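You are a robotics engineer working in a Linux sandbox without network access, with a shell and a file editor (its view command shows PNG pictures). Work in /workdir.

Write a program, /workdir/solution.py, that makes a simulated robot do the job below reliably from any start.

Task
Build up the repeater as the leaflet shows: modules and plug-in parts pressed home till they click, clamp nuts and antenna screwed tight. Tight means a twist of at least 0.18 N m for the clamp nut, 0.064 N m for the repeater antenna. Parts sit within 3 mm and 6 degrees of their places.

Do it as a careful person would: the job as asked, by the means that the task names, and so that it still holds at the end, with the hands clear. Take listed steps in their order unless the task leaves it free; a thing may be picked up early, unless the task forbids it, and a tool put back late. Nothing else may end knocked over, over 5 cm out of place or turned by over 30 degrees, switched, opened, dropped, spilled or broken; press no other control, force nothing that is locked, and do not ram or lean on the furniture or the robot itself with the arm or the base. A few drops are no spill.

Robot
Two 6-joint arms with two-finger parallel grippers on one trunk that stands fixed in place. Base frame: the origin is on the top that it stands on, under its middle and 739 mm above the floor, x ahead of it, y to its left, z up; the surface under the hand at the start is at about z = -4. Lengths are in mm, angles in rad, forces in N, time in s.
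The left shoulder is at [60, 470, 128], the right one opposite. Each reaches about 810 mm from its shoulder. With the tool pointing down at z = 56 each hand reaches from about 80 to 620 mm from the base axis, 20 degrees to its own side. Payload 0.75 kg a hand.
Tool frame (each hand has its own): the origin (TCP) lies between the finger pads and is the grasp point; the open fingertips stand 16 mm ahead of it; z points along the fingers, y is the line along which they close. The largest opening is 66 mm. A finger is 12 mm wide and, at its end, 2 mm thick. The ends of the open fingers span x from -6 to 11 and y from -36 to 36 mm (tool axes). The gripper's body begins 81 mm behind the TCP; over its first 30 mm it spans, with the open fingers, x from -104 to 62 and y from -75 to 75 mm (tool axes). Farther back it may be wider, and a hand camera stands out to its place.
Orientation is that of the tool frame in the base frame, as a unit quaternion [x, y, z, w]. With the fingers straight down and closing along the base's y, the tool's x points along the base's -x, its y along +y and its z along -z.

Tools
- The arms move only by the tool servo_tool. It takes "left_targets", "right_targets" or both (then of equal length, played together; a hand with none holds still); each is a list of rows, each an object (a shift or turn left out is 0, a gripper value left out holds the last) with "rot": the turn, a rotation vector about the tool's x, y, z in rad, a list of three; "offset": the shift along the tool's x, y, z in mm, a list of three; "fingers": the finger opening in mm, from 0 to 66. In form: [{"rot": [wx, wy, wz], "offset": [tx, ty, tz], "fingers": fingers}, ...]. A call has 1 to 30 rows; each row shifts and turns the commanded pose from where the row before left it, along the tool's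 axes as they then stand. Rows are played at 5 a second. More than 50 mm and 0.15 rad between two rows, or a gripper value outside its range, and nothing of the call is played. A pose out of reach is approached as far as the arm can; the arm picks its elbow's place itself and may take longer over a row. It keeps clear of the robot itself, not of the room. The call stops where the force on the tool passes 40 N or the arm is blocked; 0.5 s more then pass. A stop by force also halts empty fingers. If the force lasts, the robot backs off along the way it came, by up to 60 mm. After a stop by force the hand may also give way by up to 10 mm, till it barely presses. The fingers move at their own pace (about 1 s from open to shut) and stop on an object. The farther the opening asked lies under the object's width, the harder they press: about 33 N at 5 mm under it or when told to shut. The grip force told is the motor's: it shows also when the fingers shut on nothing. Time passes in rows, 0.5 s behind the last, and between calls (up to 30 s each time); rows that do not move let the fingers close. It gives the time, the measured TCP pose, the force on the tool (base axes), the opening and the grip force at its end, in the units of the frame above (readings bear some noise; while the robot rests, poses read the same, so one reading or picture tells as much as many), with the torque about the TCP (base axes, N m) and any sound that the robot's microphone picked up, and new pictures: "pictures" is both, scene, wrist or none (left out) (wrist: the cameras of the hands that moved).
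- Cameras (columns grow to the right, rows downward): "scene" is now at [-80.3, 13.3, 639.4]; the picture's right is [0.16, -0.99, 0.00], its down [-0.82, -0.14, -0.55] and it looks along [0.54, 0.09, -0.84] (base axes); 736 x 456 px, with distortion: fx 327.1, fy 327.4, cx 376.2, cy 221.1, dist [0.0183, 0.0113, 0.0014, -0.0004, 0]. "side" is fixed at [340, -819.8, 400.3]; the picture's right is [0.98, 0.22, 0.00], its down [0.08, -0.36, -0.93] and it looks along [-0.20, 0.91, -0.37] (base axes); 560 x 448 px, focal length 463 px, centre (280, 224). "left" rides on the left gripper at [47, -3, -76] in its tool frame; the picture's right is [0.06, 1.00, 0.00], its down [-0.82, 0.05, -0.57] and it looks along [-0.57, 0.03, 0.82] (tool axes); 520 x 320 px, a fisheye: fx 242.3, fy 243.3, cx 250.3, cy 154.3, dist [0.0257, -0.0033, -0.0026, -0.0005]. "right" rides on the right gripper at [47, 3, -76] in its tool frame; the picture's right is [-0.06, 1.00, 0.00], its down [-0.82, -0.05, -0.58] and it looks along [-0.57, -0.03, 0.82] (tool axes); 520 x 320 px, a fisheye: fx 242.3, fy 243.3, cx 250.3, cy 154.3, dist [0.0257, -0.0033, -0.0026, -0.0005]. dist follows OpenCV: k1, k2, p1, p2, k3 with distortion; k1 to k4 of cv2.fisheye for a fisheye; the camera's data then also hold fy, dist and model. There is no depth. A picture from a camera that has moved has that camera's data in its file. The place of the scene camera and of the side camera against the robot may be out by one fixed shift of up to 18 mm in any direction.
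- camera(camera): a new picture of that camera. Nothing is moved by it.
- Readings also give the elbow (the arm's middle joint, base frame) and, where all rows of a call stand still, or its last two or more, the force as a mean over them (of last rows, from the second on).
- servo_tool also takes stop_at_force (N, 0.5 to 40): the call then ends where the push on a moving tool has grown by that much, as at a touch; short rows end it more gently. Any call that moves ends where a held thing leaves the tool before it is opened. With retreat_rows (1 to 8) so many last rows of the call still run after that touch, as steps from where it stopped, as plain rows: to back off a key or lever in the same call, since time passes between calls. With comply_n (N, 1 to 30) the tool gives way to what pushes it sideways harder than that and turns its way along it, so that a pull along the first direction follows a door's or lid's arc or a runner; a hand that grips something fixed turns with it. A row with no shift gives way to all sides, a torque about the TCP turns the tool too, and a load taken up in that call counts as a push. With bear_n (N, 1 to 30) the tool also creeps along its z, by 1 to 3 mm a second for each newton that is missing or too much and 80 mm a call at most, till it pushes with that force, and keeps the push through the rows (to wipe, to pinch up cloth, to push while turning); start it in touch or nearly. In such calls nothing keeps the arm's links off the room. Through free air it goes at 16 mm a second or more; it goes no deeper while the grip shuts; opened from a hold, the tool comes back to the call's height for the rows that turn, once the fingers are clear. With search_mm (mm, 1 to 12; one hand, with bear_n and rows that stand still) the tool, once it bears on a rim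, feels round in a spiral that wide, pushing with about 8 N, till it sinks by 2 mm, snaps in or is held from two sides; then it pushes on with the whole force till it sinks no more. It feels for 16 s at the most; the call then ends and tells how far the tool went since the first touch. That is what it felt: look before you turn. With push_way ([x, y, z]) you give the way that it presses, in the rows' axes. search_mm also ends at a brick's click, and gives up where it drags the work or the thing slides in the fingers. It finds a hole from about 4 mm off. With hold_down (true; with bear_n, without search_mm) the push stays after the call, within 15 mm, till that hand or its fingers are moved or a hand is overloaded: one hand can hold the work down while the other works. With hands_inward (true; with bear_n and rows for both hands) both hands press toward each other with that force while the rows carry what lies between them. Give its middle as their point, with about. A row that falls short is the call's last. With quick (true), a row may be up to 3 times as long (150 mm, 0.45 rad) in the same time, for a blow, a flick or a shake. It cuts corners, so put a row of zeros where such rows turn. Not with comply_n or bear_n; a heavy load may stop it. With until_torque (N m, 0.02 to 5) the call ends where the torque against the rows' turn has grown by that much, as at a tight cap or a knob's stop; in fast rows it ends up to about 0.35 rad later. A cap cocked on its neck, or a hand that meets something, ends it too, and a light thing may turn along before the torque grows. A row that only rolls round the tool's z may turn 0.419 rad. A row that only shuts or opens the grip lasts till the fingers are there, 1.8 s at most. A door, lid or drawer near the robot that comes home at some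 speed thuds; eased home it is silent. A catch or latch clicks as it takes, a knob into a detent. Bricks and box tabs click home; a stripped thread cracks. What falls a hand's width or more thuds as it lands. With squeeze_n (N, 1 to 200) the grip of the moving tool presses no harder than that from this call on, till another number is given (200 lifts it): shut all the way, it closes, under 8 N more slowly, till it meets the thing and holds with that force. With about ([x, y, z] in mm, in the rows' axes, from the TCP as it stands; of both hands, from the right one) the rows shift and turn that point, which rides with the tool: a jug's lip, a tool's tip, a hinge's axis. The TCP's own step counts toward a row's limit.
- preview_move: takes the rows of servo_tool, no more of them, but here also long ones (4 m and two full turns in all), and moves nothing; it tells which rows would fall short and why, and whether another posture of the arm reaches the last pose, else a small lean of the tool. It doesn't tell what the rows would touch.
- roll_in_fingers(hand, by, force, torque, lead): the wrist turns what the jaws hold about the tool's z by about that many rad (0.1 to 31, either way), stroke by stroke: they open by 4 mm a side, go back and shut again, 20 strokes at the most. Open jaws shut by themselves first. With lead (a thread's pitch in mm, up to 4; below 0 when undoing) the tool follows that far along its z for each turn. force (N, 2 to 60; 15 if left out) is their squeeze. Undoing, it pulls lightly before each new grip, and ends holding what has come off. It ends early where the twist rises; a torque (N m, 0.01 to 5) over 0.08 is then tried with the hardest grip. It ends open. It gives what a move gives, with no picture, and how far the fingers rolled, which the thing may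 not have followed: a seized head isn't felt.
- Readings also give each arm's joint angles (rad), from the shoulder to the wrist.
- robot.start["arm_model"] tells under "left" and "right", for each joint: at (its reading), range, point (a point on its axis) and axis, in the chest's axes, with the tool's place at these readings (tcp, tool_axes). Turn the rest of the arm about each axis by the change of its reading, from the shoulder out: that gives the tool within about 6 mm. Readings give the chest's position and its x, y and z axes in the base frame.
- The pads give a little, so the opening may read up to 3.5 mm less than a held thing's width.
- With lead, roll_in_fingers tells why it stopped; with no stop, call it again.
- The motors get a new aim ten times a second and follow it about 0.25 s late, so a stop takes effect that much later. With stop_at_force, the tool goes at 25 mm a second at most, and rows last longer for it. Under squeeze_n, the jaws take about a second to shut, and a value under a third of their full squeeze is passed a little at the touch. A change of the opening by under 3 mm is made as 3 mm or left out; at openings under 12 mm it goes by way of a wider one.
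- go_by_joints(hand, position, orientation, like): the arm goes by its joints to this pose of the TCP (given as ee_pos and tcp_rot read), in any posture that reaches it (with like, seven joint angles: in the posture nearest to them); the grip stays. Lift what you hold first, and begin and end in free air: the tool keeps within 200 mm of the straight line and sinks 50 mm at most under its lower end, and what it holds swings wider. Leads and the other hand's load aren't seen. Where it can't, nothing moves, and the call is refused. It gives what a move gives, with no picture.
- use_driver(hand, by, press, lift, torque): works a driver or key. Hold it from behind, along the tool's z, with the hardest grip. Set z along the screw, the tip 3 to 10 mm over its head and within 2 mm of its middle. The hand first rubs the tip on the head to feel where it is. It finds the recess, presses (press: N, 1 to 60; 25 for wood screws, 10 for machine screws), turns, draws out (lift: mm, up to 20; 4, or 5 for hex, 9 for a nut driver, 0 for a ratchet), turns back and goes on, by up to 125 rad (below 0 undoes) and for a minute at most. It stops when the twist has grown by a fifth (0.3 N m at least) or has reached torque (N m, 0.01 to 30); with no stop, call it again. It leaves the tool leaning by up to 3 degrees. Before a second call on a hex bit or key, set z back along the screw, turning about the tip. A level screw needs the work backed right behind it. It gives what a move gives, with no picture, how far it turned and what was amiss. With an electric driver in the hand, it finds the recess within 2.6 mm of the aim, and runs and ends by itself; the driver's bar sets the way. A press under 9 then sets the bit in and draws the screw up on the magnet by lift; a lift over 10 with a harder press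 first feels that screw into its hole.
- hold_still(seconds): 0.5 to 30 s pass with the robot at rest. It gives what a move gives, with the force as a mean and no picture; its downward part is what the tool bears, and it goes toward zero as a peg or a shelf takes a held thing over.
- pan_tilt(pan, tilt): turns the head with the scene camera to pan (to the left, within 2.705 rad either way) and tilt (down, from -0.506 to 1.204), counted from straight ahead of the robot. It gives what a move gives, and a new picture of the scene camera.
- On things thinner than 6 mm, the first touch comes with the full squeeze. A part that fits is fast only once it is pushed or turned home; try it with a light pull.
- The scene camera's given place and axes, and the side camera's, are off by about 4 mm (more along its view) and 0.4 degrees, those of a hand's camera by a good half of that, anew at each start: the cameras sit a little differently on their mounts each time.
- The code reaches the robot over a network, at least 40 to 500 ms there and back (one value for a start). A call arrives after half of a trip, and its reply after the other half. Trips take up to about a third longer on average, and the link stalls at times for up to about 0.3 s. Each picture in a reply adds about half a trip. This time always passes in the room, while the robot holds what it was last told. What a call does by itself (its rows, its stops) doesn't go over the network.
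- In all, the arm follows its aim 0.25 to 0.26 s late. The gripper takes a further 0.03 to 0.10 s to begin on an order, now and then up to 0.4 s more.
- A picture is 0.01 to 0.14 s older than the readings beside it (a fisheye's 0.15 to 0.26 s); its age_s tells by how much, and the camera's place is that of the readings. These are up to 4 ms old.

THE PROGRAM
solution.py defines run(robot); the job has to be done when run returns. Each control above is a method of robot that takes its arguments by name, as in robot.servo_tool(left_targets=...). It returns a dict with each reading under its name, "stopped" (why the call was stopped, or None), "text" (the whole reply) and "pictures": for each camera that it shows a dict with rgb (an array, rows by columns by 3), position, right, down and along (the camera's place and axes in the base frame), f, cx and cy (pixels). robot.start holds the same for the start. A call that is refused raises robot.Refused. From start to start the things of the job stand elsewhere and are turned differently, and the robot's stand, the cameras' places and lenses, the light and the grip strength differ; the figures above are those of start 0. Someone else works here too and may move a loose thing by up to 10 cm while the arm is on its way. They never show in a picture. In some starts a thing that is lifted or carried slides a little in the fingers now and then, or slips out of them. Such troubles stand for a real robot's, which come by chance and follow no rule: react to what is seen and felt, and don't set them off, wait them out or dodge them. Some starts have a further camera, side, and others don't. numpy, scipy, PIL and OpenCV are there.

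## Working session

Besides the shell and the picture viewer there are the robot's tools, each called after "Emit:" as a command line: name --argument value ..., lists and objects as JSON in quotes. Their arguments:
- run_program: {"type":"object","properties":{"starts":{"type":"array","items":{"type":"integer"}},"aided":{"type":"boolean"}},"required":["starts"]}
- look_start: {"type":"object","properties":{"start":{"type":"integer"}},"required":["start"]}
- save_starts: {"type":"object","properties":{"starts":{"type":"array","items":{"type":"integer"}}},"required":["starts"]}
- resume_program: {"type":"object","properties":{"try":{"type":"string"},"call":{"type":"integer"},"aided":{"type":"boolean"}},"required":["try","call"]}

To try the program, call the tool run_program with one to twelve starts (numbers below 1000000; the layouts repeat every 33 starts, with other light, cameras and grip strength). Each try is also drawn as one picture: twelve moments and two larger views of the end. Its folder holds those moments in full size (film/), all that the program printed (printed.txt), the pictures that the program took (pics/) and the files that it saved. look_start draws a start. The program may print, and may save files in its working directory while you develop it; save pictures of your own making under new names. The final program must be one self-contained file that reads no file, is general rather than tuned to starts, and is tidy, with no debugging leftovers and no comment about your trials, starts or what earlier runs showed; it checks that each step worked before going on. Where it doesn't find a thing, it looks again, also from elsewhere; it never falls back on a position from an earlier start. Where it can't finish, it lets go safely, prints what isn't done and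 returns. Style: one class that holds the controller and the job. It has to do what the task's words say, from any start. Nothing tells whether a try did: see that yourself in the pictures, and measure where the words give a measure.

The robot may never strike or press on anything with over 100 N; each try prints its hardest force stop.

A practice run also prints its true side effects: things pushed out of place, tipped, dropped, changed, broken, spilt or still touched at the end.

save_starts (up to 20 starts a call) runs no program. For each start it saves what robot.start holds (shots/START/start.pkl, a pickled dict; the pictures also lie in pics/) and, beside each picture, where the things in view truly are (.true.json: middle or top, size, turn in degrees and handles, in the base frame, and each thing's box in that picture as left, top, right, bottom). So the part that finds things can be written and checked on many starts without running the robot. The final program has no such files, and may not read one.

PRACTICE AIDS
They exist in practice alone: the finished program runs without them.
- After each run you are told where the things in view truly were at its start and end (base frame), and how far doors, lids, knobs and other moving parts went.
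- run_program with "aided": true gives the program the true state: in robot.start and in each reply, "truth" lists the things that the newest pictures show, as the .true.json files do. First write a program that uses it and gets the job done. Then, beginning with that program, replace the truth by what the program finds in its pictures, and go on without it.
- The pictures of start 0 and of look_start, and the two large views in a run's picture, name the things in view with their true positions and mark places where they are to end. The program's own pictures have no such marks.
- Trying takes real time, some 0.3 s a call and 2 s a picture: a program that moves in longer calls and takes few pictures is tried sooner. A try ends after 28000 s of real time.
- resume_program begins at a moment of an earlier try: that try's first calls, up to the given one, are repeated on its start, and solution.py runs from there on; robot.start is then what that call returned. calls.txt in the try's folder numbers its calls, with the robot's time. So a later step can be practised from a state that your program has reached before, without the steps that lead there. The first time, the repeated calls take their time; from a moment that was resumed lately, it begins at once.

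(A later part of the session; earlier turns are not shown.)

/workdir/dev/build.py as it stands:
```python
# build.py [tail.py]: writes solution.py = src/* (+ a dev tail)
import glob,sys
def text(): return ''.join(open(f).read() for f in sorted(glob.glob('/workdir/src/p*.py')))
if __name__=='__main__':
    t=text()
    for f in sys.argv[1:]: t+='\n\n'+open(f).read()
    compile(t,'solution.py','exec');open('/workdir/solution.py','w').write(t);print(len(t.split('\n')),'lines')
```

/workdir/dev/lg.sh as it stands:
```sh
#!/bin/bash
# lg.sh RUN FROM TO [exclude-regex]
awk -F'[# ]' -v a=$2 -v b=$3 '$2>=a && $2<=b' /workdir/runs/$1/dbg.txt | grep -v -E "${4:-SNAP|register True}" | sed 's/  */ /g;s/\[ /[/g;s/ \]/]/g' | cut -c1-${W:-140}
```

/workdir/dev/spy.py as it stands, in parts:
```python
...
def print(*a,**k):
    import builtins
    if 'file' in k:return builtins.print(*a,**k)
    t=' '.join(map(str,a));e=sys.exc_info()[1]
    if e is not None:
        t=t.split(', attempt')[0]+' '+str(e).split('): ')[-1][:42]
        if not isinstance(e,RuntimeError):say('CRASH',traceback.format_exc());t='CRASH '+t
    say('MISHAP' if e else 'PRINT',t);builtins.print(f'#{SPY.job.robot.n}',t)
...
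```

Emit:
run_program --starts '[510,400,401,402,403,477]' --aided true

```text
start 510: the program ran to its end; ended at 658 s after 221 calls; force stops 0; side effects: none; picture: runs/047_start510/film.png
truly, at the start (base frame, mm): clamp bar middle [238.0, 40.0, 16.0], turned -92.0 degrees; power module middle [467.0, 372.0, 15.0], turned -89.0 degrees; receiver module middle [183.0, 272.0, 15.0], turned -7.0 degrees; control module middle [388.0, 528.0, 15.0], turned -81.0 degrees; transmitter module middle [314.0, 313.0, 15.0], turned -31.0 degrees; orange link plug middle [217.0, -420.0, 5.0], turned -178.0 degrees; white link plug middle [347.0, -413.0, 5.0], turned -173.0 degrees; black link plug middle [212.0, -174.0, 5.0], turned 72.0 degrees; purple channel crystal middle [334.0, -122.0, 4.0], turned 63.0 degrees; teal channel crystal middle [516.0, -223.0, 4.0], turned 163.0 degrees; pink channel crystal middle [169.0, -45.0, 4.0], turned 78.0 degrees; brown channel crystal middle [532.0, -387.0, 4.0], turned 74.0 degrees; blade fuse middle [105.0, 84.0, 3.0], turned 162.0 degrees; blade fuse middle [474.0, -414.0, 3.0], turned -41.0 degrees; plan key middle [273.0, -348.0, 30.0], turned -91.0 degrees; squelch knob middle [334.0, -348.0, 26.0], turned 129.0 degrees
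truly, at the end (base frame, mm): clamp bar middle [400.0, 40.0, 76.0], turned -91.0 degrees; power module middle [355.0, 118.0, 41.0], turned -91.0 degrees; receiver module middle [354.0, 66.0, 41.0], turned -91.0 degrees; control module middle [353.0, 14.0, 46.0], turned -91.0 degrees; transmitter module middle [351.0, -37.0, 41.0], turned -92.0 degrees; orange link plug middle [217.0, -420.0, 5.0], turned -178.0 degrees; white link plug middle [347.0, -413.0, 5.0], turned -173.0 degrees; black link plug middle [212.0, -174.0, 5.0], turned 72.0 degrees; purple channel crystal middle [334.0, -122.0, 4.0], turned 63.0 degrees; teal channel crystal middle [516.0, -223.0, 4.0], turned 163.0 degrees; pink channel crystal middle [169.0, -45.0, 4.0], turned 78.0 degrees; brown channel crystal middle [532.0, -387.0, 4.0], turned 74.0 degrees; blade fuse middle [105.0, 84.0, 3.0], turned 162.0 degrees; blade fuse middle [474.0, -414.0, 3.0], turned -41.0 degrees; plan key middle [273.0, -348.0, 30.0], turned -91.0 degrees; squelch knob middle [334.0, -348.0, 26.0], turned 129.0 degrees

start 400: the program ran to its end; ended at 734 s after 275 calls; force stops 0; side effects: none; picture: runs/047_start400/film.png
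truly, at the start (base frame, mm): clamp bar middle [225.0, 92.0, 15.0], turned -92.0 degrees; power module middle [269.0, 552.0, 14.0], turned 141.0 degrees; receiver module middle [93.0, 270.0, 14.0], turned 145.0 degrees; control module middle [420.0, 265.0, 14.0], turned 95.0 degrees; transmitter module middle [437.0, 389.0, 14.0], turned -152.0 degrees; orange link plug middle [574.0, -272.0, 4.0], turned -179.0 degrees; white link plug middle [169.0, -47.0, 4.0], turned 93.0 degrees; black link plug middle [328.0, -91.0, 4.0], turned 163.0 degrees; purple channel crystal middle [489.0, -20.0, 4.0], turned 43.0 degrees; teal channel crystal middle [568.0, -192.0, 4.0], turned -88.0 degrees; pink channel crystal middle [194.0, -126.0, 4.0], turned 107.0 degrees; brown channel crystal middle [190.0, -276.0, 4.0], turned -47.0 degrees; blade fuse middle [141.0, 85.0, 3.0], turned -114.0 degrees; blade fuse middle [166.0, -188.0, 3.0], turned -31.0 degrees; plan key middle [331.0, -323.0, 29.0], turned -86.0 degrees; squelch knob middle [570.0, -339.0, 7.0], turned 73.0 degrees
truly, at the end (base frame, mm): clamp bar middle [419.0, 73.0, 75.0], turned 94.0 degrees; power module middle [367.0, 149.0, 40.0], turned -86.0 degrees; receiver module middle [371.0, 97.0, 40.0], turned -86.0 degrees; control module middle [375.0, 45.0, 45.0], turned -86.0 degrees; transmitter module middle [378.0, -7.0, 40.0], turned -86.0 degrees; orange link plug middle [574.0, -272.0, 4.0], turned -179.0 degrees; white link plug middle [169.0, -47.0, 4.0], turned 93.0 degrees; black link plug middle [328.0, -91.0, 4.0], turned 163.0 degrees; purple channel crystal middle [489.0, -20.0, 4.0], turned 43.0 degrees; teal channel crystal middle [568.0, -192.0, 4.0], turned -88.0 degrees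; pink channel crystal middle [194.0, -126.0, 4.0], turned 107.0 degrees; brown channel crystal middle [190.0, -276.0, 4.0], turned -47.0 degrees; blade fuse middle [141.0, 85.0, 3.0], turned -114.0 degrees; blade fuse middle [166.0, -188.0, 3.0], turned -31.0 degrees; plan key middle [331.0, -323.0, 29.0], turned -86.0 degrees; squelch knob middle [570.0, -339.0, 7.0], turned 73.0 degrees
#203 clamp bar it rests on top of a stud

start 401: the program ran to its end; ended at 695 s after 263 calls; force stops 2, the hardest at 42 N; side effects: none; picture: runs/047_start401/film.png
truly, at the start (base frame, mm): clamp bar middle [214.0, 54.0, 16.0], turned -77.0 degrees; power module middle [375.0, 366.0, 29.0], turned -100.0 degrees; receiver module middle [170.0, 283.0, 15.0], turned 8.0 degrees; control module middle [395.0, 510.0, 15.0], turned 68.0 degrees; transmitter module middle [326.0, 252.0, 15.0], turned -10.0 degrees; orange link plug middle [600.0, -335.0, 5.0], turned 26.0 degrees; white link plug middle [216.0, -162.0, 5.0], turned -76.0 degrees; black link plug middle [140.0, -4.0, 5.0], turned 39.0 degrees; purple channel crystal middle [159.0, -212.0, 5.0], turned 110.0 degrees; teal channel crystal middle [523.0, -183.0, 5.0], turned -109.0 degrees; pink channel crystal middle [127.0, -332.0, 5.0], turned -27.0 degrees; brown channel crystal middle [295.0, -422.0, 5.0], turned 114.0 degrees; blade fuse middle [432.0, -114.0, 4.0], turned 68.0 degrees; blade fuse middle [471.0, -21.0, 4.0], turned -81.0 degrees; plan key middle [301.0, -349.0, 30.0], turned -87.0 degrees; squelch knob middle [515.0, -285.0, 8.0], turned -50.0 degrees
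truly, at the end (base frame, mm): clamp bar middle [398.0, 46.0, 77.0], turned -87.0 degrees; power module middle [348.0, 121.0, 41.0], turned -87.0 degrees; receiver module middle [351.0, 69.0, 42.0], turned -87.0 degrees; control module middle [353.0, 18.0, 47.0], turned -87.0 degrees; transmitter module middle [356.0, -35.0, 41.0], turned -87.0 degrees; orange link plug middle [600.0, -335.0, 5.0], turned 26.0 degrees; white link plug middle [216.0, -162.0, 5.0], turned -76.0 degrees; black link plug middle [140.0, -4.0, 5.0], turned 39.0 degrees; purple channel crystal middle [159.0, -212.0, 5.0], turned 110.0 degrees; teal channel crystal middle [523.0, -183.0, 5.0], turned -109.0 degrees; pink channel crystal middle [127.0, -332.0, 5.0], turned -27.0 degrees; brown channel crystal middle [295.0, -422.0, 5.0], turned 114.0 degrees; blade fuse middle [432.0, -114.0, 4.0], turned 68.0 degrees; blade fuse middle [471.0, -21.0, 4.0], turned -81.0 degrees; plan key middle [301.0, -349.0, 30.0], turned -87.0 degrees; squelch knob middle [515.0, -285.0, 8.0], turned -50.0 degrees
#56 receiver module the force on the tool passed its limit at 
#74 receiver module the force on the tool passed its limit at 
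#212 clamp bar it rests on top of a stud

start 402: the program ran to its end; ended at 640 s after 223 calls; force stops 0; side effects: none; picture: runs/047_start402/film.png
truly, at the start (base frame, mm): clamp bar middle [180.0, 45.0, 16.0], turned -88.0 degrees; power module middle [181.0, 276.0, 15.0], turned -49.0 degrees; receiver module middle [394.0, 243.0, 29.0], turned -94.0 degrees; control module middle [248.0, 498.0, 15.0], turned 165.0 degrees; transmitter module middle [479.0, 353.0, 15.0], turned -58.0 degrees; orange link plug middle [95.0, -320.0, 5.0], turned -132.0 degrees; white link plug middle [506.0, -228.0, 5.0], turned 113.0 degrees; black link plug middle [343.0, -114.0, 5.0], turned 175.0 degrees; purple channel crystal middle [128.0, -149.0, 5.0], turned -174.0 degrees; teal channel crystal middle [150.0, -307.0, 5.0], turned -67.0 degrees; pink channel crystal middle [441.0, -53.0, 5.0], turned 86.0 degrees; brown channel crystal middle [52.0, -94.0, 5.0], turned 172.0 degrees; blade fuse middle [442.0, -270.0, 4.0], turned -73.0 degrees; blade fuse middle [91.0, -228.0, 4.0], turned -90.0 degrees; plan key middle [231.0, -341.0, 30.0], turned -93.0 degrees; squelch knob middle [224.0, -181.0, 26.0], turned 56.0 degrees
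truly, at the end (base frame, mm): clamp bar middle [368.0, 43.0, 76.0], turned -93.0 degrees; power module middle [327.0, 123.0, 41.0], turned -93.0 degrees; receiver module middle [324.0, 71.0, 41.0], turned -93.0 degrees; control module middle [321.0, 19.0, 46.0], turned -93.0 degrees; transmitter module middle [318.0, -33.0, 41.0], turned -93.0 degrees; orange link plug middle [95.0, -320.0, 5.0], turned -132.0 degrees; white link plug middle [506.0, -228.0, 5.0], turned 113.0 degrees; black link plug middle [343.0, -114.0, 5.0], turned 175.0 degrees; purple channel crystal middle [128.0, -149.0, 5.0], turned -174.0 degrees; teal channel crystal middle [150.0, -307.0, 5.0], turned -67.0 degrees; pink channel crystal middle [441.0, -53.0, 5.0], turned 86.0 degrees; brown channel crystal middle [52.0, -94.0, 5.0], turned 172.0 degrees; blade fuse middle [442.0, -270.0, 4.0], turned -73.0 degrees; blade fuse middle [91.0, -228.0, 4.0], turned -90.0 degrees; plan key middle [231.0, -341.0, 30.0], turned -93.0 degrees; squelch knob middle [224.0, -181.0, 26.0], turned 56.0 degrees
#130 transmitter module the held thing left the tool; the commande
#196 clamp bar it rests on top of a stud

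start 403: the program ran to its end; ended at 589 s after 200 calls; force stops 0; side effects: none; picture: runs/047_start403/film.png
truly, at the start (base frame, mm): clamp bar middle [231.0, 76.0, 8.0], turned -89.0 degrees; power module middle [399.0, 345.0, 7.0], turned 88.0 degrees; receiver module middle [481.0, 118.0, 7.0], turned -176.0 degrees; control module middle [229.0, 511.0, 7.0], turned -136.0 degrees; transmitter module middle [221.0, 355.0, 7.0], turned 116.0 degrees; orange link plug middle [601.0, -219.0, -3.0], turned 177.0 degrees; white link plug middle [234.0, -399.0, -3.0], turned 5.0 degrees; black link plug middle [143.0, 31.0, -3.0], turned 122.0 degrees; purple channel crystal middle [131.0, -34.0, -4.0], turned 73.0 degrees; teal channel crystal middle [168.0, 169.0, -4.0], turned 50.0 degrees; pink channel crystal middle [407.0, -381.0, -4.0], turned 87.0 degrees; brown channel crystal middle [193.0, -66.0, -4.0], turned -170.0 degrees; blade fuse middle [217.0, -121.0, -5.0], turned -159.0 degrees; blade fuse middle [159.0, -188.0, -5.0], turned -136.0 degrees; plan key middle [307.0, -327.0, 22.0], turned -87.0 degrees; squelch knob middle [211.0, -334.0, 0.0], turned 119.0 degrees
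truly, at the end (base frame, mm): clamp bar middle [464.0, 63.0, -4.0], turned -90.0 degrees; power module middle [356.0, 144.0, 33.0], turned -87.0 degrees; receiver module middle [358.0, 92.0, 33.0], turned -88.0 degrees; control module middle [361.0, 40.0, 38.0], turned -87.0 degrees; transmitter module middle [363.0, -12.0, 33.0], turned -87.0 degrees; orange link plug middle [601.0, -219.0, -3.0], turned 177.0 degrees; white link plug middle [234.0, -399.0, -3.0], turned 5.0 degrees; black link plug middle [143.0, 31.0, -3.0], turned 122.0 degrees; purple channel crystal middle [131.0, -34.0, -4.0], turned 73.0 degrees; teal channel crystal middle [168.0, 169.0, -4.0], turned 50.0 degrees; pink channel crystal middle [407.0, -381.0, -4.0], turned 87.0 degrees; brown channel crystal middle [193.0, -66.0, -4.0], turned -170.0 degrees; blade fuse middle [217.0, -121.0, -5.0], turned -159.0 degrees; blade fuse middle [159.0, -188.0, -5.0], turned -136.0 degrees; plan key middle [307.0, -327.0, 22.0], turned -87.0 degrees; squelch knob middle [211.0, -334.0, 0.0], turned 119.0 degrees

start 477: the program ran to its end; ended at 802 s after 248 calls; force stops 0; side effects: none; picture: runs/047_start477/film.png
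truly, at the start (base frame, mm): clamp bar middle [238.0, 40.0, 14.0], turned -92.0 degrees; power module middle [467.0, 372.0, 13.0], turned -89.0 degrees; receiver module middle [183.0, 272.0, 13.0], turned -7.0 degrees; control module middle [388.0, 528.0, 13.0], turned -81.0 degrees; transmitter module middle [314.0, 313.0, 13.0], turned -31.0 degrees; orange link plug middle [217.0, -420.0, 3.0], turned -178.0 degrees; white link plug middle [347.0, -413.0, 3.0], turned -173.0 degrees; black link plug middle [212.0, -174.0, 3.0], turned 72.0 degrees; purple channel crystal middle [334.0, -122.0, 2.0], turned 63.0 degrees; teal channel crystal middle [516.0, -223.0, 2.0], turned 163.0 degrees; pink channel crystal middle [169.0, -45.0, 2.0], turned 78.0 degrees; brown channel crystal middle [532.0, -387.0, 2.0], turned 74.0 degrees; blade fuse middle [105.0, 84.0, 1.0], turned 162.0 degrees; blade fuse middle [474.0, -414.0, 1.0], turned -41.0 degrees; plan key middle [273.0, -348.0, 28.0], turned -91.0 degrees; squelch knob middle [334.0, -348.0, 24.0], turned 129.0 degrees
truly, at the end (base frame, mm): clamp bar middle [399.0, 40.0, 74.0], turned -91.0 degrees; power module middle [355.0, 119.0, 39.0], turned -91.0 degrees; receiver module middle [354.0, 66.0, 39.0], turned -92.0 degrees; control module middle [353.0, 14.0, 44.0], turned -91.0 degrees; transmitter module middle [351.0, -38.0, 39.0], turned -91.0 degrees; orange link plug middle [217.0, -420.0, 3.0], turned -178.0 degrees; white link plug middle [347.0, -413.0, 3.0], turned -173.0 degrees; black link plug middle [212.0, -174.0, 3.0], turned 72.0 degrees; purple channel crystal middle [334.0, -122.0, 2.0], turned 63.0 degrees; teal channel crystal middle [516.0, -223.0, 2.0], turned 163.0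 degrees; pink channel crystal middle [169.0, -45.0, 2.0], turned 78.0 degrees; brown channel crystal middle [532.0, -387.0, 2.0], turned 74.0 degrees; blade fuse middle [105.0, 84.0, 1.0], turned 162.0 degrees; blade fuse middle [474.0, -414.0, 1.0], turned -41.0 degrees; plan key middle [273.0, -348.0, 28.0], turned -91.0 degrees; squelch knob middle [334.0, -348.0, 24.0], turned 129.0 degrees
#87 receiver module it has slid too far in the fingers
#216 clamp bar it rests on top of a stud
```

```bash
cd /workdir && for s in 510 400 401 402 403 477; do echo == $s; sed -n '/BEGIN clamp bar/,/DONE clamp bar/p' runs/047_start$s/dbg.txt | grep -E "FORCED|PUSH_ON| press|check_seat|miss|inspect|MISHAP|thud|THUD|SOUND" | sed 's/  */ /g' | cut -c1-130; done; dev/lg.sh 047_start401 48 80
```

```text
== 510
#194 580 inspect clamp bar left 0.98 True [ 3. -115. 17.] [ 0. -0. 1.] [0.98]
#204 606 miss [-0.4 0.2 8.3 -0.1 -0.1 -0. ] [ 2. -3. 2.8] IN aim [0. 0.] lag [-0.2 0. -2.6]
#208 614 check_seat 0.94/26 [ 0.5 0.5 2.6 -0.1 -1.1 0. ]
#211 622 press left 6 [-0.9 0.4 -1.2] [ 1.3 -3. 7. ]
#212 623 PUSH_ON clamp bar -78 -1.2
#218 646 PUSH_ON clamp bar 78 4.3
== 400
#168 491 inspect right clamp nut left 0.94 False [ 107. -134. 8.] [ 0. -0. 1.] [0.94]
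#172 508 inspect right clamp nut right 0.94 True [ 106. -134. 7.] [0. 0. 1.] [0.93, 0.93]
#176 526 inspect clamp bar left 0.97 True [ -31. -146. 16.] [-0. 0. 1.] [0.97]
#180 546 inspect right clamp nut right 0.95 False [ 106. -133. 8.] [-0. 0. 1.] [0.95]
#181 551 inspect right clamp nut right 0.95 True [ 107. -134. 7.] [0. 0. 1.] [0.95, 0.94]
#193 587 FORCED [-0. -0.8 1.8] [ 6.2 -6.6 12. ]
#196 592 check_seat 0.93/26 [ 1.4 3. 11.4 -0.1 -5.3 1.2]
#196 592 FORCED check_seat caught it
#199 598 press left 6 [1.6 0.5 2.6] [ 0.7 0.1 12.1]
#200 600 PUSH_ON clamp bar -78 2.6
#203 607 PUSH_ON clamp bar 78 14.9
#203 607 MISHAP clamp bar it rests on top of a stud
#205 612 inspect clamp bar left 0.92 True [ 0. 49. 86.] [ 0.1 -0. 1. ] [0.94]
#216 635 miss [-1.1 0. 11.6 0.2 2. -0.4] [ 1.5 -1.5 4.7] out aim [0. 0.] lag [0. 0.1 1.7]
#221 642 miss [-1.4 1.9 11.6 0.2 2.1 -0.8] [ 1.7 -0.7 5.8] out aim [0.8 0. ] lag [-1.5 1.5 0.8]
#226 649 miss [-1.6 2. 11.1 0.3 2.5 -0.6] [1.9 0.4 7.6] out aim [0.8 0. ] lag [-3. 2.7 0.3]
#231 656 miss [-1. 1.9 13.5 0.1 1.1 -0.6] [ 0.2 4. 12.2] out aim [0.8 0. ] lag [-4.1 3.8 2.5]
#236 664 miss [-1.2 1.7 13.2 0.3 0.8 -0.4] [-0.7 4.8 10.2] out aim [ 0.8 -0.2] lag [-4.8 4.8 2.7]
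#241 671 miss [ 7.2 -2.6 15.8 0.3 -1.3 -0.4] [-0.3 0.9 8.4] out aim [1. 0.] lag [1.3 1.7 5.5]
#246 678 miss [ 4.1 -3.9 17.5 0.1 -0.5 0.2] [-1.5 2.7 7.6] out aim [ 0. -1.] lag [ 0.9 -0.1 3.1]
#251 685 miss [ 3.9 1.5 17.3 0.2 -0.7 -0.1] [ 1.4 -0.8 8.3] out aim [1.2 0.5] lag [1.3 2. 4.8]
#256 692 miss [ 1.9 -0.2 15.2 0.4 -1.7 -0.1] [ 4.1 -1.8 10.6] out aim [ 0. -1.] lag [2.1 2. 4. ]
#261 699 miss [-2.4 -1.4 12.8 0.1 -0.8 -0.2] [ 1.6 -1.4 3.3] IN aim [-2. -0.8] lag [ 0.6 1.2 -0.6]
#265 707 check_seat 0.94/25 [-1.1 -0.2 0.2 0.1 -0.5 -0.1]
#268 714 press left 6 [ 1. -0.2 0. ] [ 0.2 -1.1 5.8]
#269 715 PUSH_ON clamp bar -78 0.0
#272 723 PUSH_ON clamp bar 78 1.5
== 401
#194 555 inspect clamp bar left 0.96 True [ -15. -138. 18.] [-0. 0. 1.] [0.96]
#203 579 FORCED [-0.9 0.9 11.5] [ 6.8 -8.3 10. ]
#206 583 check_seat 0.93/29 [-2.6 -3.3 14. 0.8 5.4 1.2]
#206 583 FORCED check_seat caught it
#209 591 PUSH_ON clamp bar -78 15.1
#212 599 PUSH_ON clamp bar 78 3.5
#212 599 MISHAP clamp bar it rests on top of a stud
#214 604 inspect clamp bar left 0.93 True [ 2. 43. 86.] [-0.1 0. 1. ] [0.95]
#224 624 miss [ 0.2 1. 17.8 0. 0. 0.3] [ 2.5 -1. 14.1] out aim [0. 0.] lag [-0. 0.9 8. ]
#229 632 miss [-0.1 -0.9 12.6 0.1 1. 0.2] [ 0.9 -0.8 3.1] out aim [-0.2 -0.5] lag [ 0.3 -0. 0.1]
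#234 639 miss [ 2.3 1.8 17.5 0.2 -0.6 0.3] [ 3.8 -2.7 12.8] out aim [1.5 0. ] lag [1. 2.2 6.9]
#239 646 miss [-1.2 0.2 11.9 0.1 -2.1 -0.7] [ 0.5 -0.5 3. ] out aim [-1.5 0.2] lag [ 0.5 0.9 -0.9]
#244 653 miss [ 3.3 0.1 19. 0.2 0.6 0.8] [ 3.1 -2. 9.8] out aim [ 1.5 -0.2] lag [2. 1.7 4.2]
#249 661 miss [-1.5 -0.9 13.9 -0.1 0.4 -0.1] [ 1.2 -1.2 2.5] IN aim [ 1.2 -0.2] lag [-1.1 0.8 0.1]
#253 669 check_seat 0.88/26 [-2.2 -1. 4. -0.4 1.3 -0.1]
#256 675 press left 6 [-2.2 1. -0.2] [-5.5 6.3 1.6]
#257 676 PUSH_ON clamp bar -78 -0.2
#260 684 PUSH_ON clamp bar 78 -0.2
== 402
#177 534 inspect clamp bar left 0.97 True [ 9. -142. 17.] [-0. -0. 1.] [0.97]
#186 558 FORCED [ 0.1 -0.2 1.5] [ 0.5 -1.1 3.8]
#189 563 check_seat 0.94/32 [-0.6 -2. 11.1 0.3 -3.7 -0.9]
#189 563 FORCED check_seat caught it
#192 569 press left 6 [-0.2 -0.2 3.5] [-3.5 2.9 7.7]
#193 571 PUSH_ON clamp bar -78 3.5
#196 578 PUSH_ON clamp bar 78 15.3
#196 578 MISHAP clamp bar it rests on top of a stud
#198 584 inspect clamp bar left 0.94 True [-0. 44. 86.] [0.1 0. 1. ] [0.97]
#208 604 miss [ 0.4 -0.8 9.9 -0.1 -0. -0.1] [-1. 0.7 1.7] IN aim [0. 0.] lag [-0.1 -1.1 -0.9]
#212 612 check_seat 0.90/25 [ 0.6 -1.6 0.6 0. 0.1 -0.1]
#215 618 press left 6 [-0.7 0.6 -0. ] [1.2 0.8 6.9]
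#216 620 PUSH_ON clamp bar -78 -0.0
#219 627 press left 6 [-2.1 0.8 4.2] [-5.4 9.8 -1.4]
#220 628 PUSH_ON clamp bar 78 4.2
== 403
#178 531 inspect clamp bar left 0.95 True [ -17. -127. 17.] [0. 0. 1.] [0.95]
#187 555 FORCED [ 0.9 -0.9 11.5] [ 4.4 -5.7 18.5]
#190 560 check_seat 0.27/32 [ 1.3 3.7 20. 0.6 2.8 -0.1]
#190 560 FORCED check_seat caught it
#193 568 press left 6 [-0.7 0.1 -2.3] [ 1.2 -2.1 4. ]
#194 570 PUSH_ON clamp bar -78 -2.3
#197 578 PUSH_ON clamp bar 78 2.3
== 477
#195 638 inspect clamp bar left 0.98 True [ 3. -115. 17.] [-0. 0. 1.] [0.98]
#204 665 FORCED [-0.8 -0.3 0.7] [ 12.2 -16.8 2.8]
#207 670 check_seat 0.96/32 [ 1.2 -3.7 10.2 0.1 3.6 1. ]
#207 670 FORCED check_seat caught it
#210 679 PUSH_ON clamp bar -78 14.2
#216 703 PUSH_ON clamp bar 78 2.8
#216 703 MISHAP clamp bar it rests on top of a stud
#221 724 inspect clamp bar left 0.96 True [ 2. 44. 86.] [-0.1 0. 1. ] [0.96]
#231 749 miss [-0.7 -0.3 11.2 -0.1 0.2 -0.1] [ 1.3 -1.6 3.2] IN aim [0. 0.] lag [-0.3 -0.2 0.2]
#235 758 check_seat 0.92/25 [-0.6 -0.8 -0.1 -0.3 0.1 0.1]
#238 765 press left 6 [-1.3 1. -0.1] [ 0.4 -0.1 3.7]
#239 767 PUSH_ON clamp bar -78 -0.1
#245 790 PUSH_ON clamp bar 78 3.4
#48 171 approach 0.93/93 [-224. -140.8 5.6 73.5 -67.2 73.4]
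#51 177 fingers 0 -> 59.5 off [-0.4 -0.5 1.1] moved [0. 0.2 -0.1] 26.9
#52 180 grip 0.93/105 [-0. -0. -0.3 -0.1 -0.1 -0.4]
#54 188 grip 0.90/105 [0.1 -0.1 -0.3 0.2 -0.1 -1.7]
#56 190 servo_tool: stopped in row 3 (left hand): the force on the tool passed i | stopped in row 3 (left hand): the force on the tool passe
#56 190 MISHAP receiver module the force on the tool passed its limit at 
#57 192 CALL lay_down
#59 200 SLID 0.89/108 [1.5 -12.6 -0.7 3. 0.7 4.3]
#63 205 fingers 66 -> 66.0 off [0. 0. 0.] moved [-0.2 -0.1 -0.2] 0.1
#65 209 inspect receiver module left 0.98 False [-319. 139. 18.] [-1. 0. -0.] [0.98]
#66 216 inspect receiver module left 0.92 True [-319. 138. 18.] [1. -0. -0.] [0.99, 0.88]
#66 216 PLAN receiver module left w60 c5.8 g0.6 -40>50 [-200. 80. 60.]
#67 221 approach 0.94/147 [-265.2 152.9 6.5 21. -89. 21.]
#70 226 fingers 0 -> 59.5 off [0.3 1.4 0.4] moved [0.8 -0.1 0.] 26.3
#71 229 grip 0.85/138 [0. 1.2 -0.3 -0.4 -0.1 -0.2]
#72 235 SLID 0.82/152 [0.4 0.3 -0.2 1.4 0. -2.5]
#74 238 servo_tool: stopped in row 3 (left hand): the force on the tool passed i | stopped in row 3 (left hand): the force on the tool passe
#74 238 MISHAP receiver module the force on the tool passed its limit at 
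#75 239 CALL lay_down
#77 248 SLID 0.41/123 [1.2 -6.7 0. -0.8 0. 4.1]
```

```bash
cd /workdir && dev/lg.sh 047_start401 0 47 | grep -E "found|PLAN|inspect" | cut -c1-100; dev/lg.sh 047_start401 78 112; python - <<'EOF'
import cv2,numpy as np,glob
fs=sorted(glob.glob('runs/047_start401/ov/*'))
fs=[f for f in fs if 46<=int(f.split('/')[-1][:4])<=86]
print([f.split('/')[-1] for f in fs])
ims=[cv2.resize(cv2.imread(f),(520,320)) for f in fs][:12]
while len(ims)%4:ims.append(ims[0]*0)
cv2.imwrite('v/a.png',np.vstack([np.hstack(ims[i:i+4]) for i in range(0,len(ims),4)]))
EOF
```

```text
#19 75 found power module [-322. 36. 30.] .97*
#19 75 found receiver module [-247. -171. 16.] .94*
#19 75 found control module [-464. 61. 17.] .94*
#19 75 found transmitter module [-210. -18. 16.] .77 .95*
#19 75 found clamp bar [-16. -138. 17.] .95*
#19 75 found left clamp nut [432. -156. 7.] .95*
#19 75 found right clamp nut [235. -59. 25.] .91*
#19 75 found orange link [390. 230. 6.] .92*
#19 75 found white link [198. -146. 6.] .86*
#19 75 found black link [38. -215. 6.] .89*
#19 75 found rear fuse [70. 116. 4.] .79 .59 .89*
#19 75 found front fuse [161. 73. 5.] .79* .59 .46 .33 .45 .54
#19 75 found teal crystal [233. 161. 5.] .83*
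#19 75 found purple crystal [247. -205. 6.] .72 .87*
#19 75 found brown crystal [463. -80. 6.] .25 .39 .77* .66 .10 .30 .11 .12 .09 .08 .18 .16 .11 .11
#19 75 found pink crystal [356. -234. 5.] .78 .82*
#19 75 found squelch knob [336. 147. 9.] .83*
#19 75 found plan key [390. -70. 31.] .82*
#19 75 found antenna [392. 88. 48.] .59 .69*
#20 91 inspect power module left 0.90 False [-321. 36. 31.] [-0. 0. 1.] [0.9]
#22 99 inspect power module left 0.92 True [-321. 36. 30.] [-0. 0. 1.] [0.89, 0.92]
#22 99 PLAN power module left w32 c0.0 g0.0 -1>0 seat
#44 147 inspect receiver module left 0.97 False [-247. -172. 17.] [1. -0. -0.] [0.97]
#45 153 inspect receiver module left 0.96 False [-247. -171. 17.] [1. 0. -0.] [0.97, 0.95]
#47 163 inspect receiver module left 0.95 True [-246. -172. 17.] [1. -0. -0.] [0.97, 0.94, 0.94]
#47 163 PLAN receiver module left w60 c5.2 g0.0 30>-60 [-200. 80. 60.]
#81 253 fingers 66 -> 66.0 off [-0. -0. 0.1] moved [0.9 0.3 0.4] 0.0
#83 259 inspect receiver module left 0.98 False [-316. 138. 18.] [-1. -0. -0.] [0.98]
#84 265 inspect receiver module left 0.88 True [-317. 138. 18.] [1. -0. -0.] [0.99, 0.82]
#84 265 PLAN receiver module left w60 c5.8 g0.6 -50>40 [-100. -260. 60.]
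#85 270 approach 0.84/163 [-274.6 165.7 6.2 47.6 -81.1 47.5]
#88 275 fingers 0 -> 59.5 off [1.3 0. 0.5] moved [-0.1 0.1 -0.3] 26.3
#89 278 grip 0.90/115 [-0.1 0.4 -0.8 -0.5 0.3 -0.2]
#90 285 grip 0.84/115 [-0.2 0.4 -0.8 -0.5 0.5 -0.1]
#94 290 fingers 66 -> 66.0 off [0. 0. 0.1] moved [-0. -0.1 -0.] 0.1
#95 292 PLAN receiver module left w32 c0.6 g0.0 50>-40 seat
#96 298 approach 0.90/150 [-49.7 -274.5 48. -81.3 -44.5 44.3]
#99 304 fingers 0 -> 31.6 off [0.1 0.4 0.4] moved [0.4 -1.2 0.3] 27.0
#100 307 grip 0.77/125 [-0.1 -0.9 -0. -0.2 0.1 0.1]
#101 313 grip 0.73/125 [-0.1 -1.1 0.2 -0.1 0.2 0.2]
#102 315 grip 0.72/125 [-0.1 -1.1 0.1 -0.2 0.1 0.1]
#105 320 grip 0.74/125 [-0.1 -1.1 0.1 -0.1 0.2 0.1]
#105 320 miss [0.7 0.3 19.2 0.3 0. -0.2] [-0.8 1.4 2.5] IN aim [0. 0.] lag [0.9 -0.2 -0.4]
#108 325 fingers 37 -> 36.6 off [-0. -0. 0.1] moved [-0.1 -0.3 -0.1] 0.0
#109 328 check_seat 0.87/149 [0.2 0.6 10.8 0.2 0.3 -0.2]
#112 336 press left 6 [-0.3 -0.1 11.3] [-2. 2.9 5.7]
['0047_rec.jpg', '0048_approach.jpg', '0052_grip.jpg', '0054_grip.jpg', '0059_grip.jpg', '0065_rec.jpg', '0066_rec.jpg', '0067_approach.jpg', '0071_grip.jpg', '0072_grip.jpg', '0077_grip.jpg', '0083_rec.jpg', '0084_rec.jpg', '0085_approach.jpg']
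```

View /workdir/v/a.png

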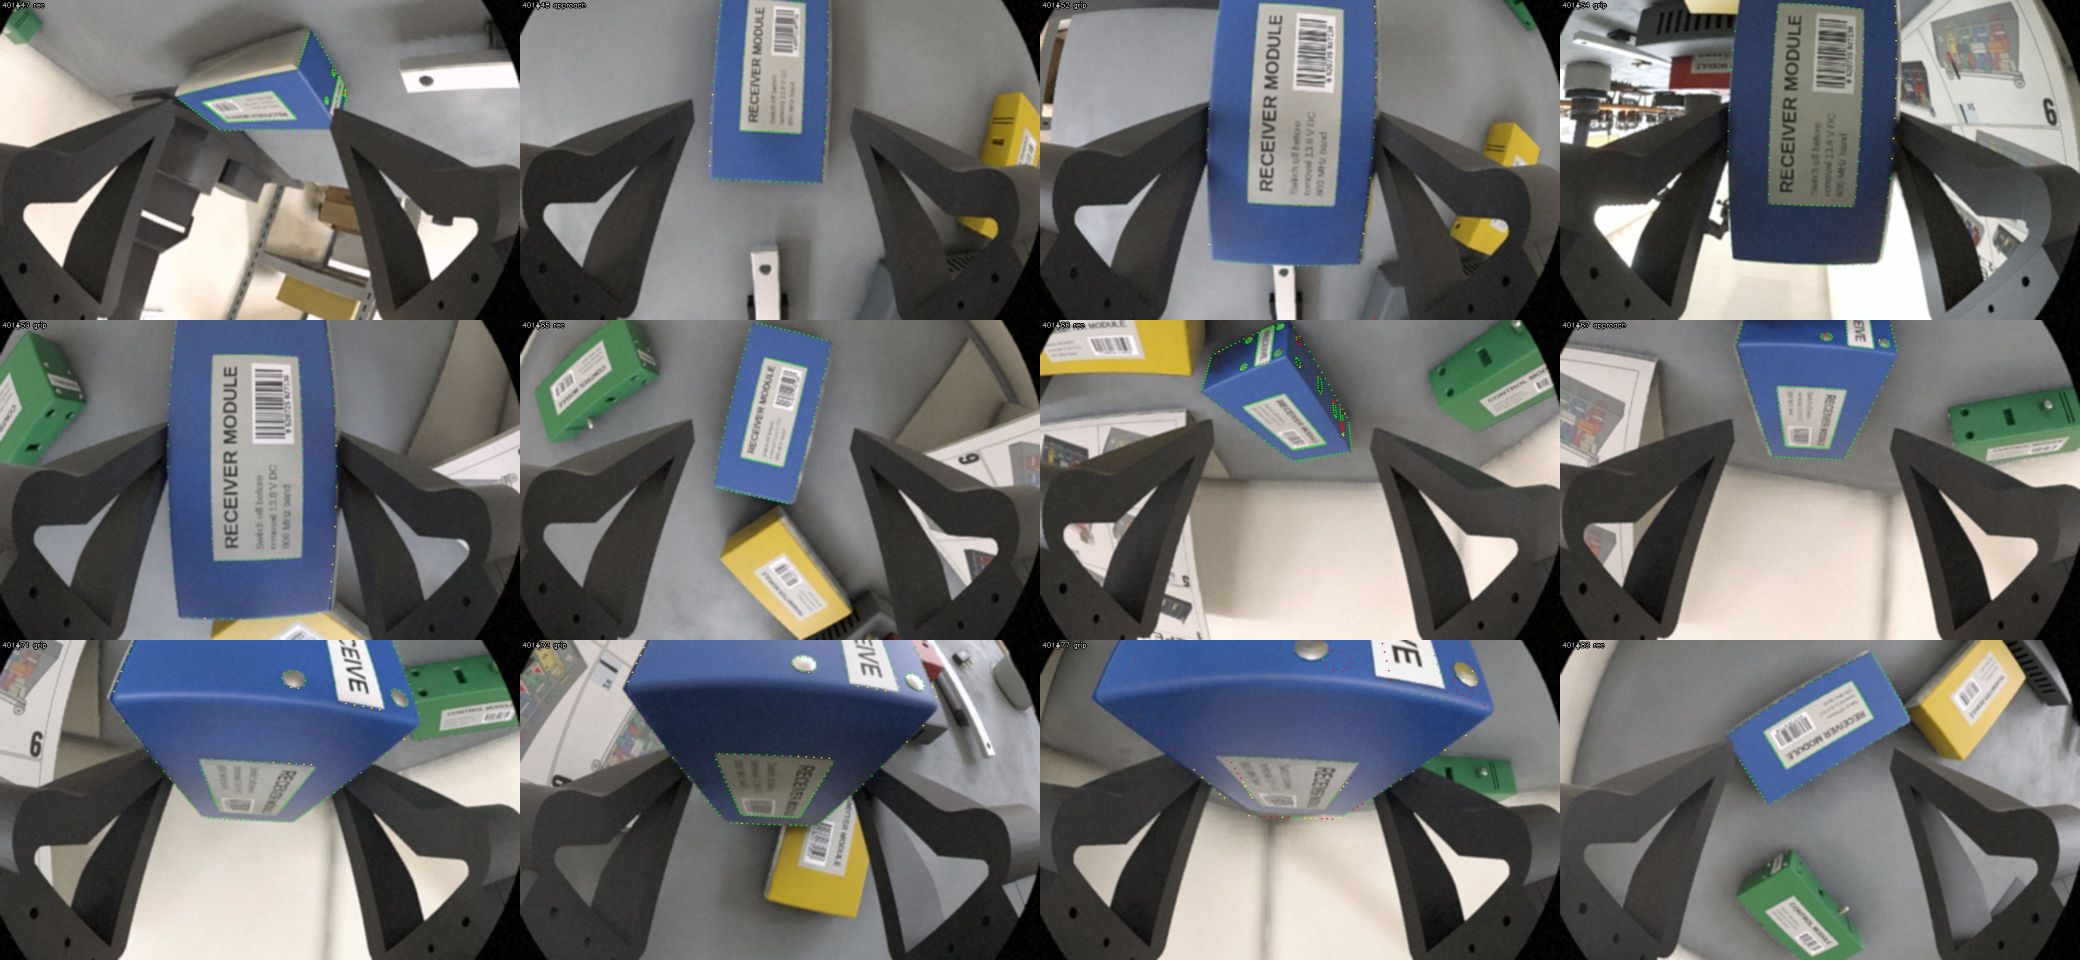

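```bash
cd /workdir && python dev/build.py && grep -n "def stops_for" -A22 solution.py; sed -n 1160,1178p solution.py; grep -n "def bodies" -A14 solution.py; grep -n "def plan(" -A52 solution.py
```

```text
2273 lines
1717:    def stops_for(self, part, rests):
1718-        """Poses in which the part can be set down on the table in one of these ways."""
1719-        stops = np.array([shift(*spot) @ turn("z", yaw * DEG) @ rest
1720-                          for spot in self.free_spots(part) for yaw in range(0, 360, 30) for rest in rests]).reshape(-1, 4, 4)
1721-        return stops[clearance(balls_at(stops, part.balls), self.bodies(part)[1:]) > 15]
1722-
1723-    def plan(self, part, aside=False):
1724-        """The first move of the easiest way to the part's seat: a hand, a grasp and where to set it down, if at all.
1725-
1726-        With aside the way has to lead over the table. None if there is no way.
1727-        """
1728-        grasps = part.grasps
1729-        starts, seats = part.pose @ part.twins, self.chassis() @ part.seat @ part.twins
1730-        first = self.grasp_costs(part, starts, np.ones(len(grasps.costs), bool), PICK_GAPE)
1731-        if not np.isfinite(first).any():
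1732-            return None
1733-        last = self.grasp_costs(part, shift(z=part.proud) @ seats, grasps.final, SEAT_GAPE)
1734-        take, seat = first.min(0) + grasps.costs, last.min(0) + grasps.views
1735-        onward, stops = seat, None
1736-        for breadth in (30, 150):
1737-            if (take + onward).min() < (5 + 2 * REGRASP if breadth > 30 else 5 * (not aside)):
1738-                break
1739-            usable = np.zeros(len(grasps.costs), bool)
            "left": [(60, -150, 0), (20, 80, 180), (-60, 0, -90), (-150, -140, -90), (-280, 80, -60), (-450, 0, 0)]}


class RepeaterJob:
    """Drives the robot and builds the repeater."""

    def __init__(self, robot):
        self.robot, self.reading = robot, robot.start
        self.state, self.doubt = np.zeros(len(FIRST_DOUBT)), np.diag(FIRST_DOUBT ** 2)
        self.aims = dict.fromkeys(HANDS)
        self.senses = {hand: np.zeros(6) for hand in HANDS}
        self.push, self.clicked, self.jolted = 0.0, False, set()
        self.goals, self.mounts, self.dice = {}, {}, np.random.default_rng(0)
        self.parts, self.pads = kit(), []
        self.held = self.grip = self.busy = None
        self.grips, self.shares = [], []

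    # ------------------------------------------------------------ where things are

1203:    def bodies(self, without=None):
1204-        """Everything that stands in the way, as (model, pose) pairs."""
1205-        # An arm's base is as far ahead of its given place as the tool is of its reading.
1206-        leads = [(tool_at(hand, PARKED + self.state[ZEROS[hand]]) - tool_at(hand, PARKED))[0, 3] for hand in HANDS]
1207-        bench, bases = self.bench(), [(shape, shift(lead) @ pose) for (shape, pose), lead in zip(ARM_BASES, np.repeat(leads, 2))]
1208-        fixed = [(TABLE, bench), (TRAY, self.tray()), (ROOM, bench), (OTHER_KIT, bench), (CHASSIS, self.chassis()),
1209-                 (LEAFLET, bench @ LEAFLET_AT), (STAND, np.eye(4)), *bases, *self.pads]
1210-        return fixed + [(part.model, part.pose) for part in self.parts
1211-                        if part.pose is not None and part is not without and part is not self.held]
1212-
1213-    def hiders(self, without=None):
1214-        """What may hide things from a camera, as (model, pose) pairs."""
1215-        return [(CHASSIS, self.chassis()), (TRAY, self.tray()), (TABLE, shift(z=-3) @ self.bench()),
1216-                *((shape, shift(z=-3) @ pose) for shape, pose in self.pads)] + [
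1217-            (part.model, part.pose) for part in self.parts if part.pose is not None and part is not without]
1723:    def plan(self, part, aside=False):
1724-        """The first move of the easiest way to the part's seat: a hand, a grasp and where to set it down, if at all.
1725-
1726-        With aside the way has to lead over the table. None if there is no way.
1727-        """
1728-        grasps = part.grasps
1729-        starts, seats = part.pose @ part.twins, self.chassis() @ part.seat @ part.twins
1730-        first = self.grasp_costs(part, starts, np.ones(len(grasps.costs), bool), PICK_GAPE)
1731-        if not np.isfinite(first).any():
1732-            return None
1733-        last = self.grasp_costs(part, shift(z=part.proud) @ seats, grasps.final, SEAT_GAPE)
1734-        take, seat = first.min(0) + grasps.costs, last.min(0) + grasps.views
1735-        onward, stops = seat, None
1736-        for breadth in (30, 150):
1737-            if (take + onward).min() < (5 + 2 * REGRASP if breadth > 30 else 5 * (not aside)):
1738-                break
1739-            usable = np.zeros(len(grasps.costs), bool)
1740-            for costs in (*take, *(seat + grasps.costs)):
1741-                ranked = np.argsort(costs)[:np.isfinite(costs).sum()]
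1742-                usable[ranked[:breadth // 2]] = usable[ranked[::len(ranked) // breadth + 1]] = True
1743-            usable[grasps.costs == 0] |= breadth > 30
1744-            stands = [way for way in part.stands if abs(way[2, 0] * part.pose[2, 0]) > 0.9]
1745-            stops = self.stops_for(part, part.rests + ([UPRIGHT] if part.kind == "antenna" else stands))
1746-            middle = self.grasp_costs(part, stops, usable, PICK_GAPE)
1747-            for _ in range(3):
1748-                via = middle + (middle + grasps.costs + onward).min((1, 2), keepdims=True) + REGRASP
1749-                onward = np.minimum(seat, via.min(0, initial=np.inf))
1750-        total = take + (via.min(0, initial=np.inf) if aside else onward)
1751-        if not np.isfinite(total.min()):
1752-            return None
1753-        side, grasp = np.unravel_index(total.argmin(), total.shape)
1754-        part.pose = starts[first[:, side, grasp].argmin()]
1755-        direct = onward[side, grasp] == seat[side, grasp] and not aside
1756-        return Record(hand=HANDS[side], index=grasp, grasp=grasps.poses[grasp], width=grasps.widths[grasp], cost=total.min(),
1757-                      twin=part.twins[last[:, side, grasp].argmin() * direct],
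1758-                      stop=None if direct else stops[via[:, side, grasp].argmin()])
1759-
1760-    def plan_touch(self, part, pose, point, way=0 * EX, width=0.0):
1761-        """A hand and a tool pose that put the fingertips, a width apart, on a point of the part's top, and can go on by a way."""
1762-        yaw, lean = (a.ravel() * DEG for a in np.meshgrid(range(0, 360, 15), range(-60, 61, 6)))
1763-        edge = np.clip(lean / 0.3, -1, 1) * (4.85 if way.any() else 0)
1764-        poses = shift(*point) @ shift(z=(4.85 - abs(edge)) * abs(np.sin(lean))) @ turn("z", heading(pose[:2, 0]) + yaw)
1765-        poses = poses @ turn("y", np.pi + lean) @ shift(edge) @ shift(*-FINGER_TIP)
1766-        others, costs = self.bodies(part), []
1767-        for hand in HANDS:
1768-            joints = joints_for(hand, np.array([poses, shift(*way) @ poses, shift(z=30) @ poses, shift(*way + 30 * EZ) @ poses]))
1769-            slack = np.where(abs(joints - joints[0]).max((0, 2)) < 1, joint_room(joints).min(0), -1)
1770-            room = np.minimum(self.room_at(hand, joints[0], width, others + [(part.model, shift(z=-3) @ pose)]),
1771-                              self.room_at(hand, joints[1], width, others))
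1772-            cost = (3 * abs(lean) + 6 * np.maximum(0.3 - slack, 0) + np.maximum(2.5 - room, 0) + 0.6 * (hand != self.busy)
1773-                    + 0.1 * abs(joints[0] - self.joints(hand)).sum(1) + 12 * stretch(joints[:2]).max(0))
1774-            costs.append(np.where((slack > 0) & (room > 0), cost, np.inf))
1775-        side, best = np.unravel_index(np.argmin(costs), (len(HANDS), len(poses)))
```

```bash
cd /workdir && grep -n "def free_spots" -A18 solution.py; grep -n "free_spots" solution.py
```

```text
1703:    def free_spots(self, part):
1704-        """Points on the table, well apart, with room for the part and the fingers."""
1705-        x, y = np.meshgrid(np.arange(-360, 481, 20), np.arange(-260, 141, 20))
1706-        feet = place(self.bench(), np.c_[x.ravel(), y.ravel(), 0 * x.ravel()])
1707-        balls = np.c_[feet + 5 * EZ, np.full(len(feet), min(norm(part.size[[0, 2]]) / 2, 45))]
1708-        room = clearance(balls[:, None], self.bodies(part)[1:], 70.0)
1709-        reach = np.array([abs(norm(feet - shoulder) - 440) for shoulder in SHOULDERS.values()])
1710-        merit = np.where(room > 18, room - 0.2 * reach.min(0) - 0.05 * reach.max(0), -np.inf)
1711-        spots = []
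1712-        while len(spots) < 14 and np.isfinite(merit.max()):
1713-            spots.append(feet[merit.argmax()])
1714-            merit[norm(feet - spots[-1]) < 75] = -np.inf
1715-        return spots
1716-
1717-    def stops_for(self, part, rests):
1718-        """Poses in which the part can be set down on the table in one of these ways."""
1719-        stops = np.array([shift(*spot) @ turn("z", yaw * DEG) @ rest
1720-                          for spot in self.free_spots(part) for yaw in range(0, 360, 30) for rest in rests]).reshape(-1, 4, 4)
1721-        return stops[clearance(balls_at(stops, part.balls), self.bodies(part)[1:]) > 15]
1703:    def free_spots(self, part):
1720:                          for spot in self.free_spots(part) for yaw in range(0, 360, 30) for rest in rests]).reshape(-1, 4, 4)
```

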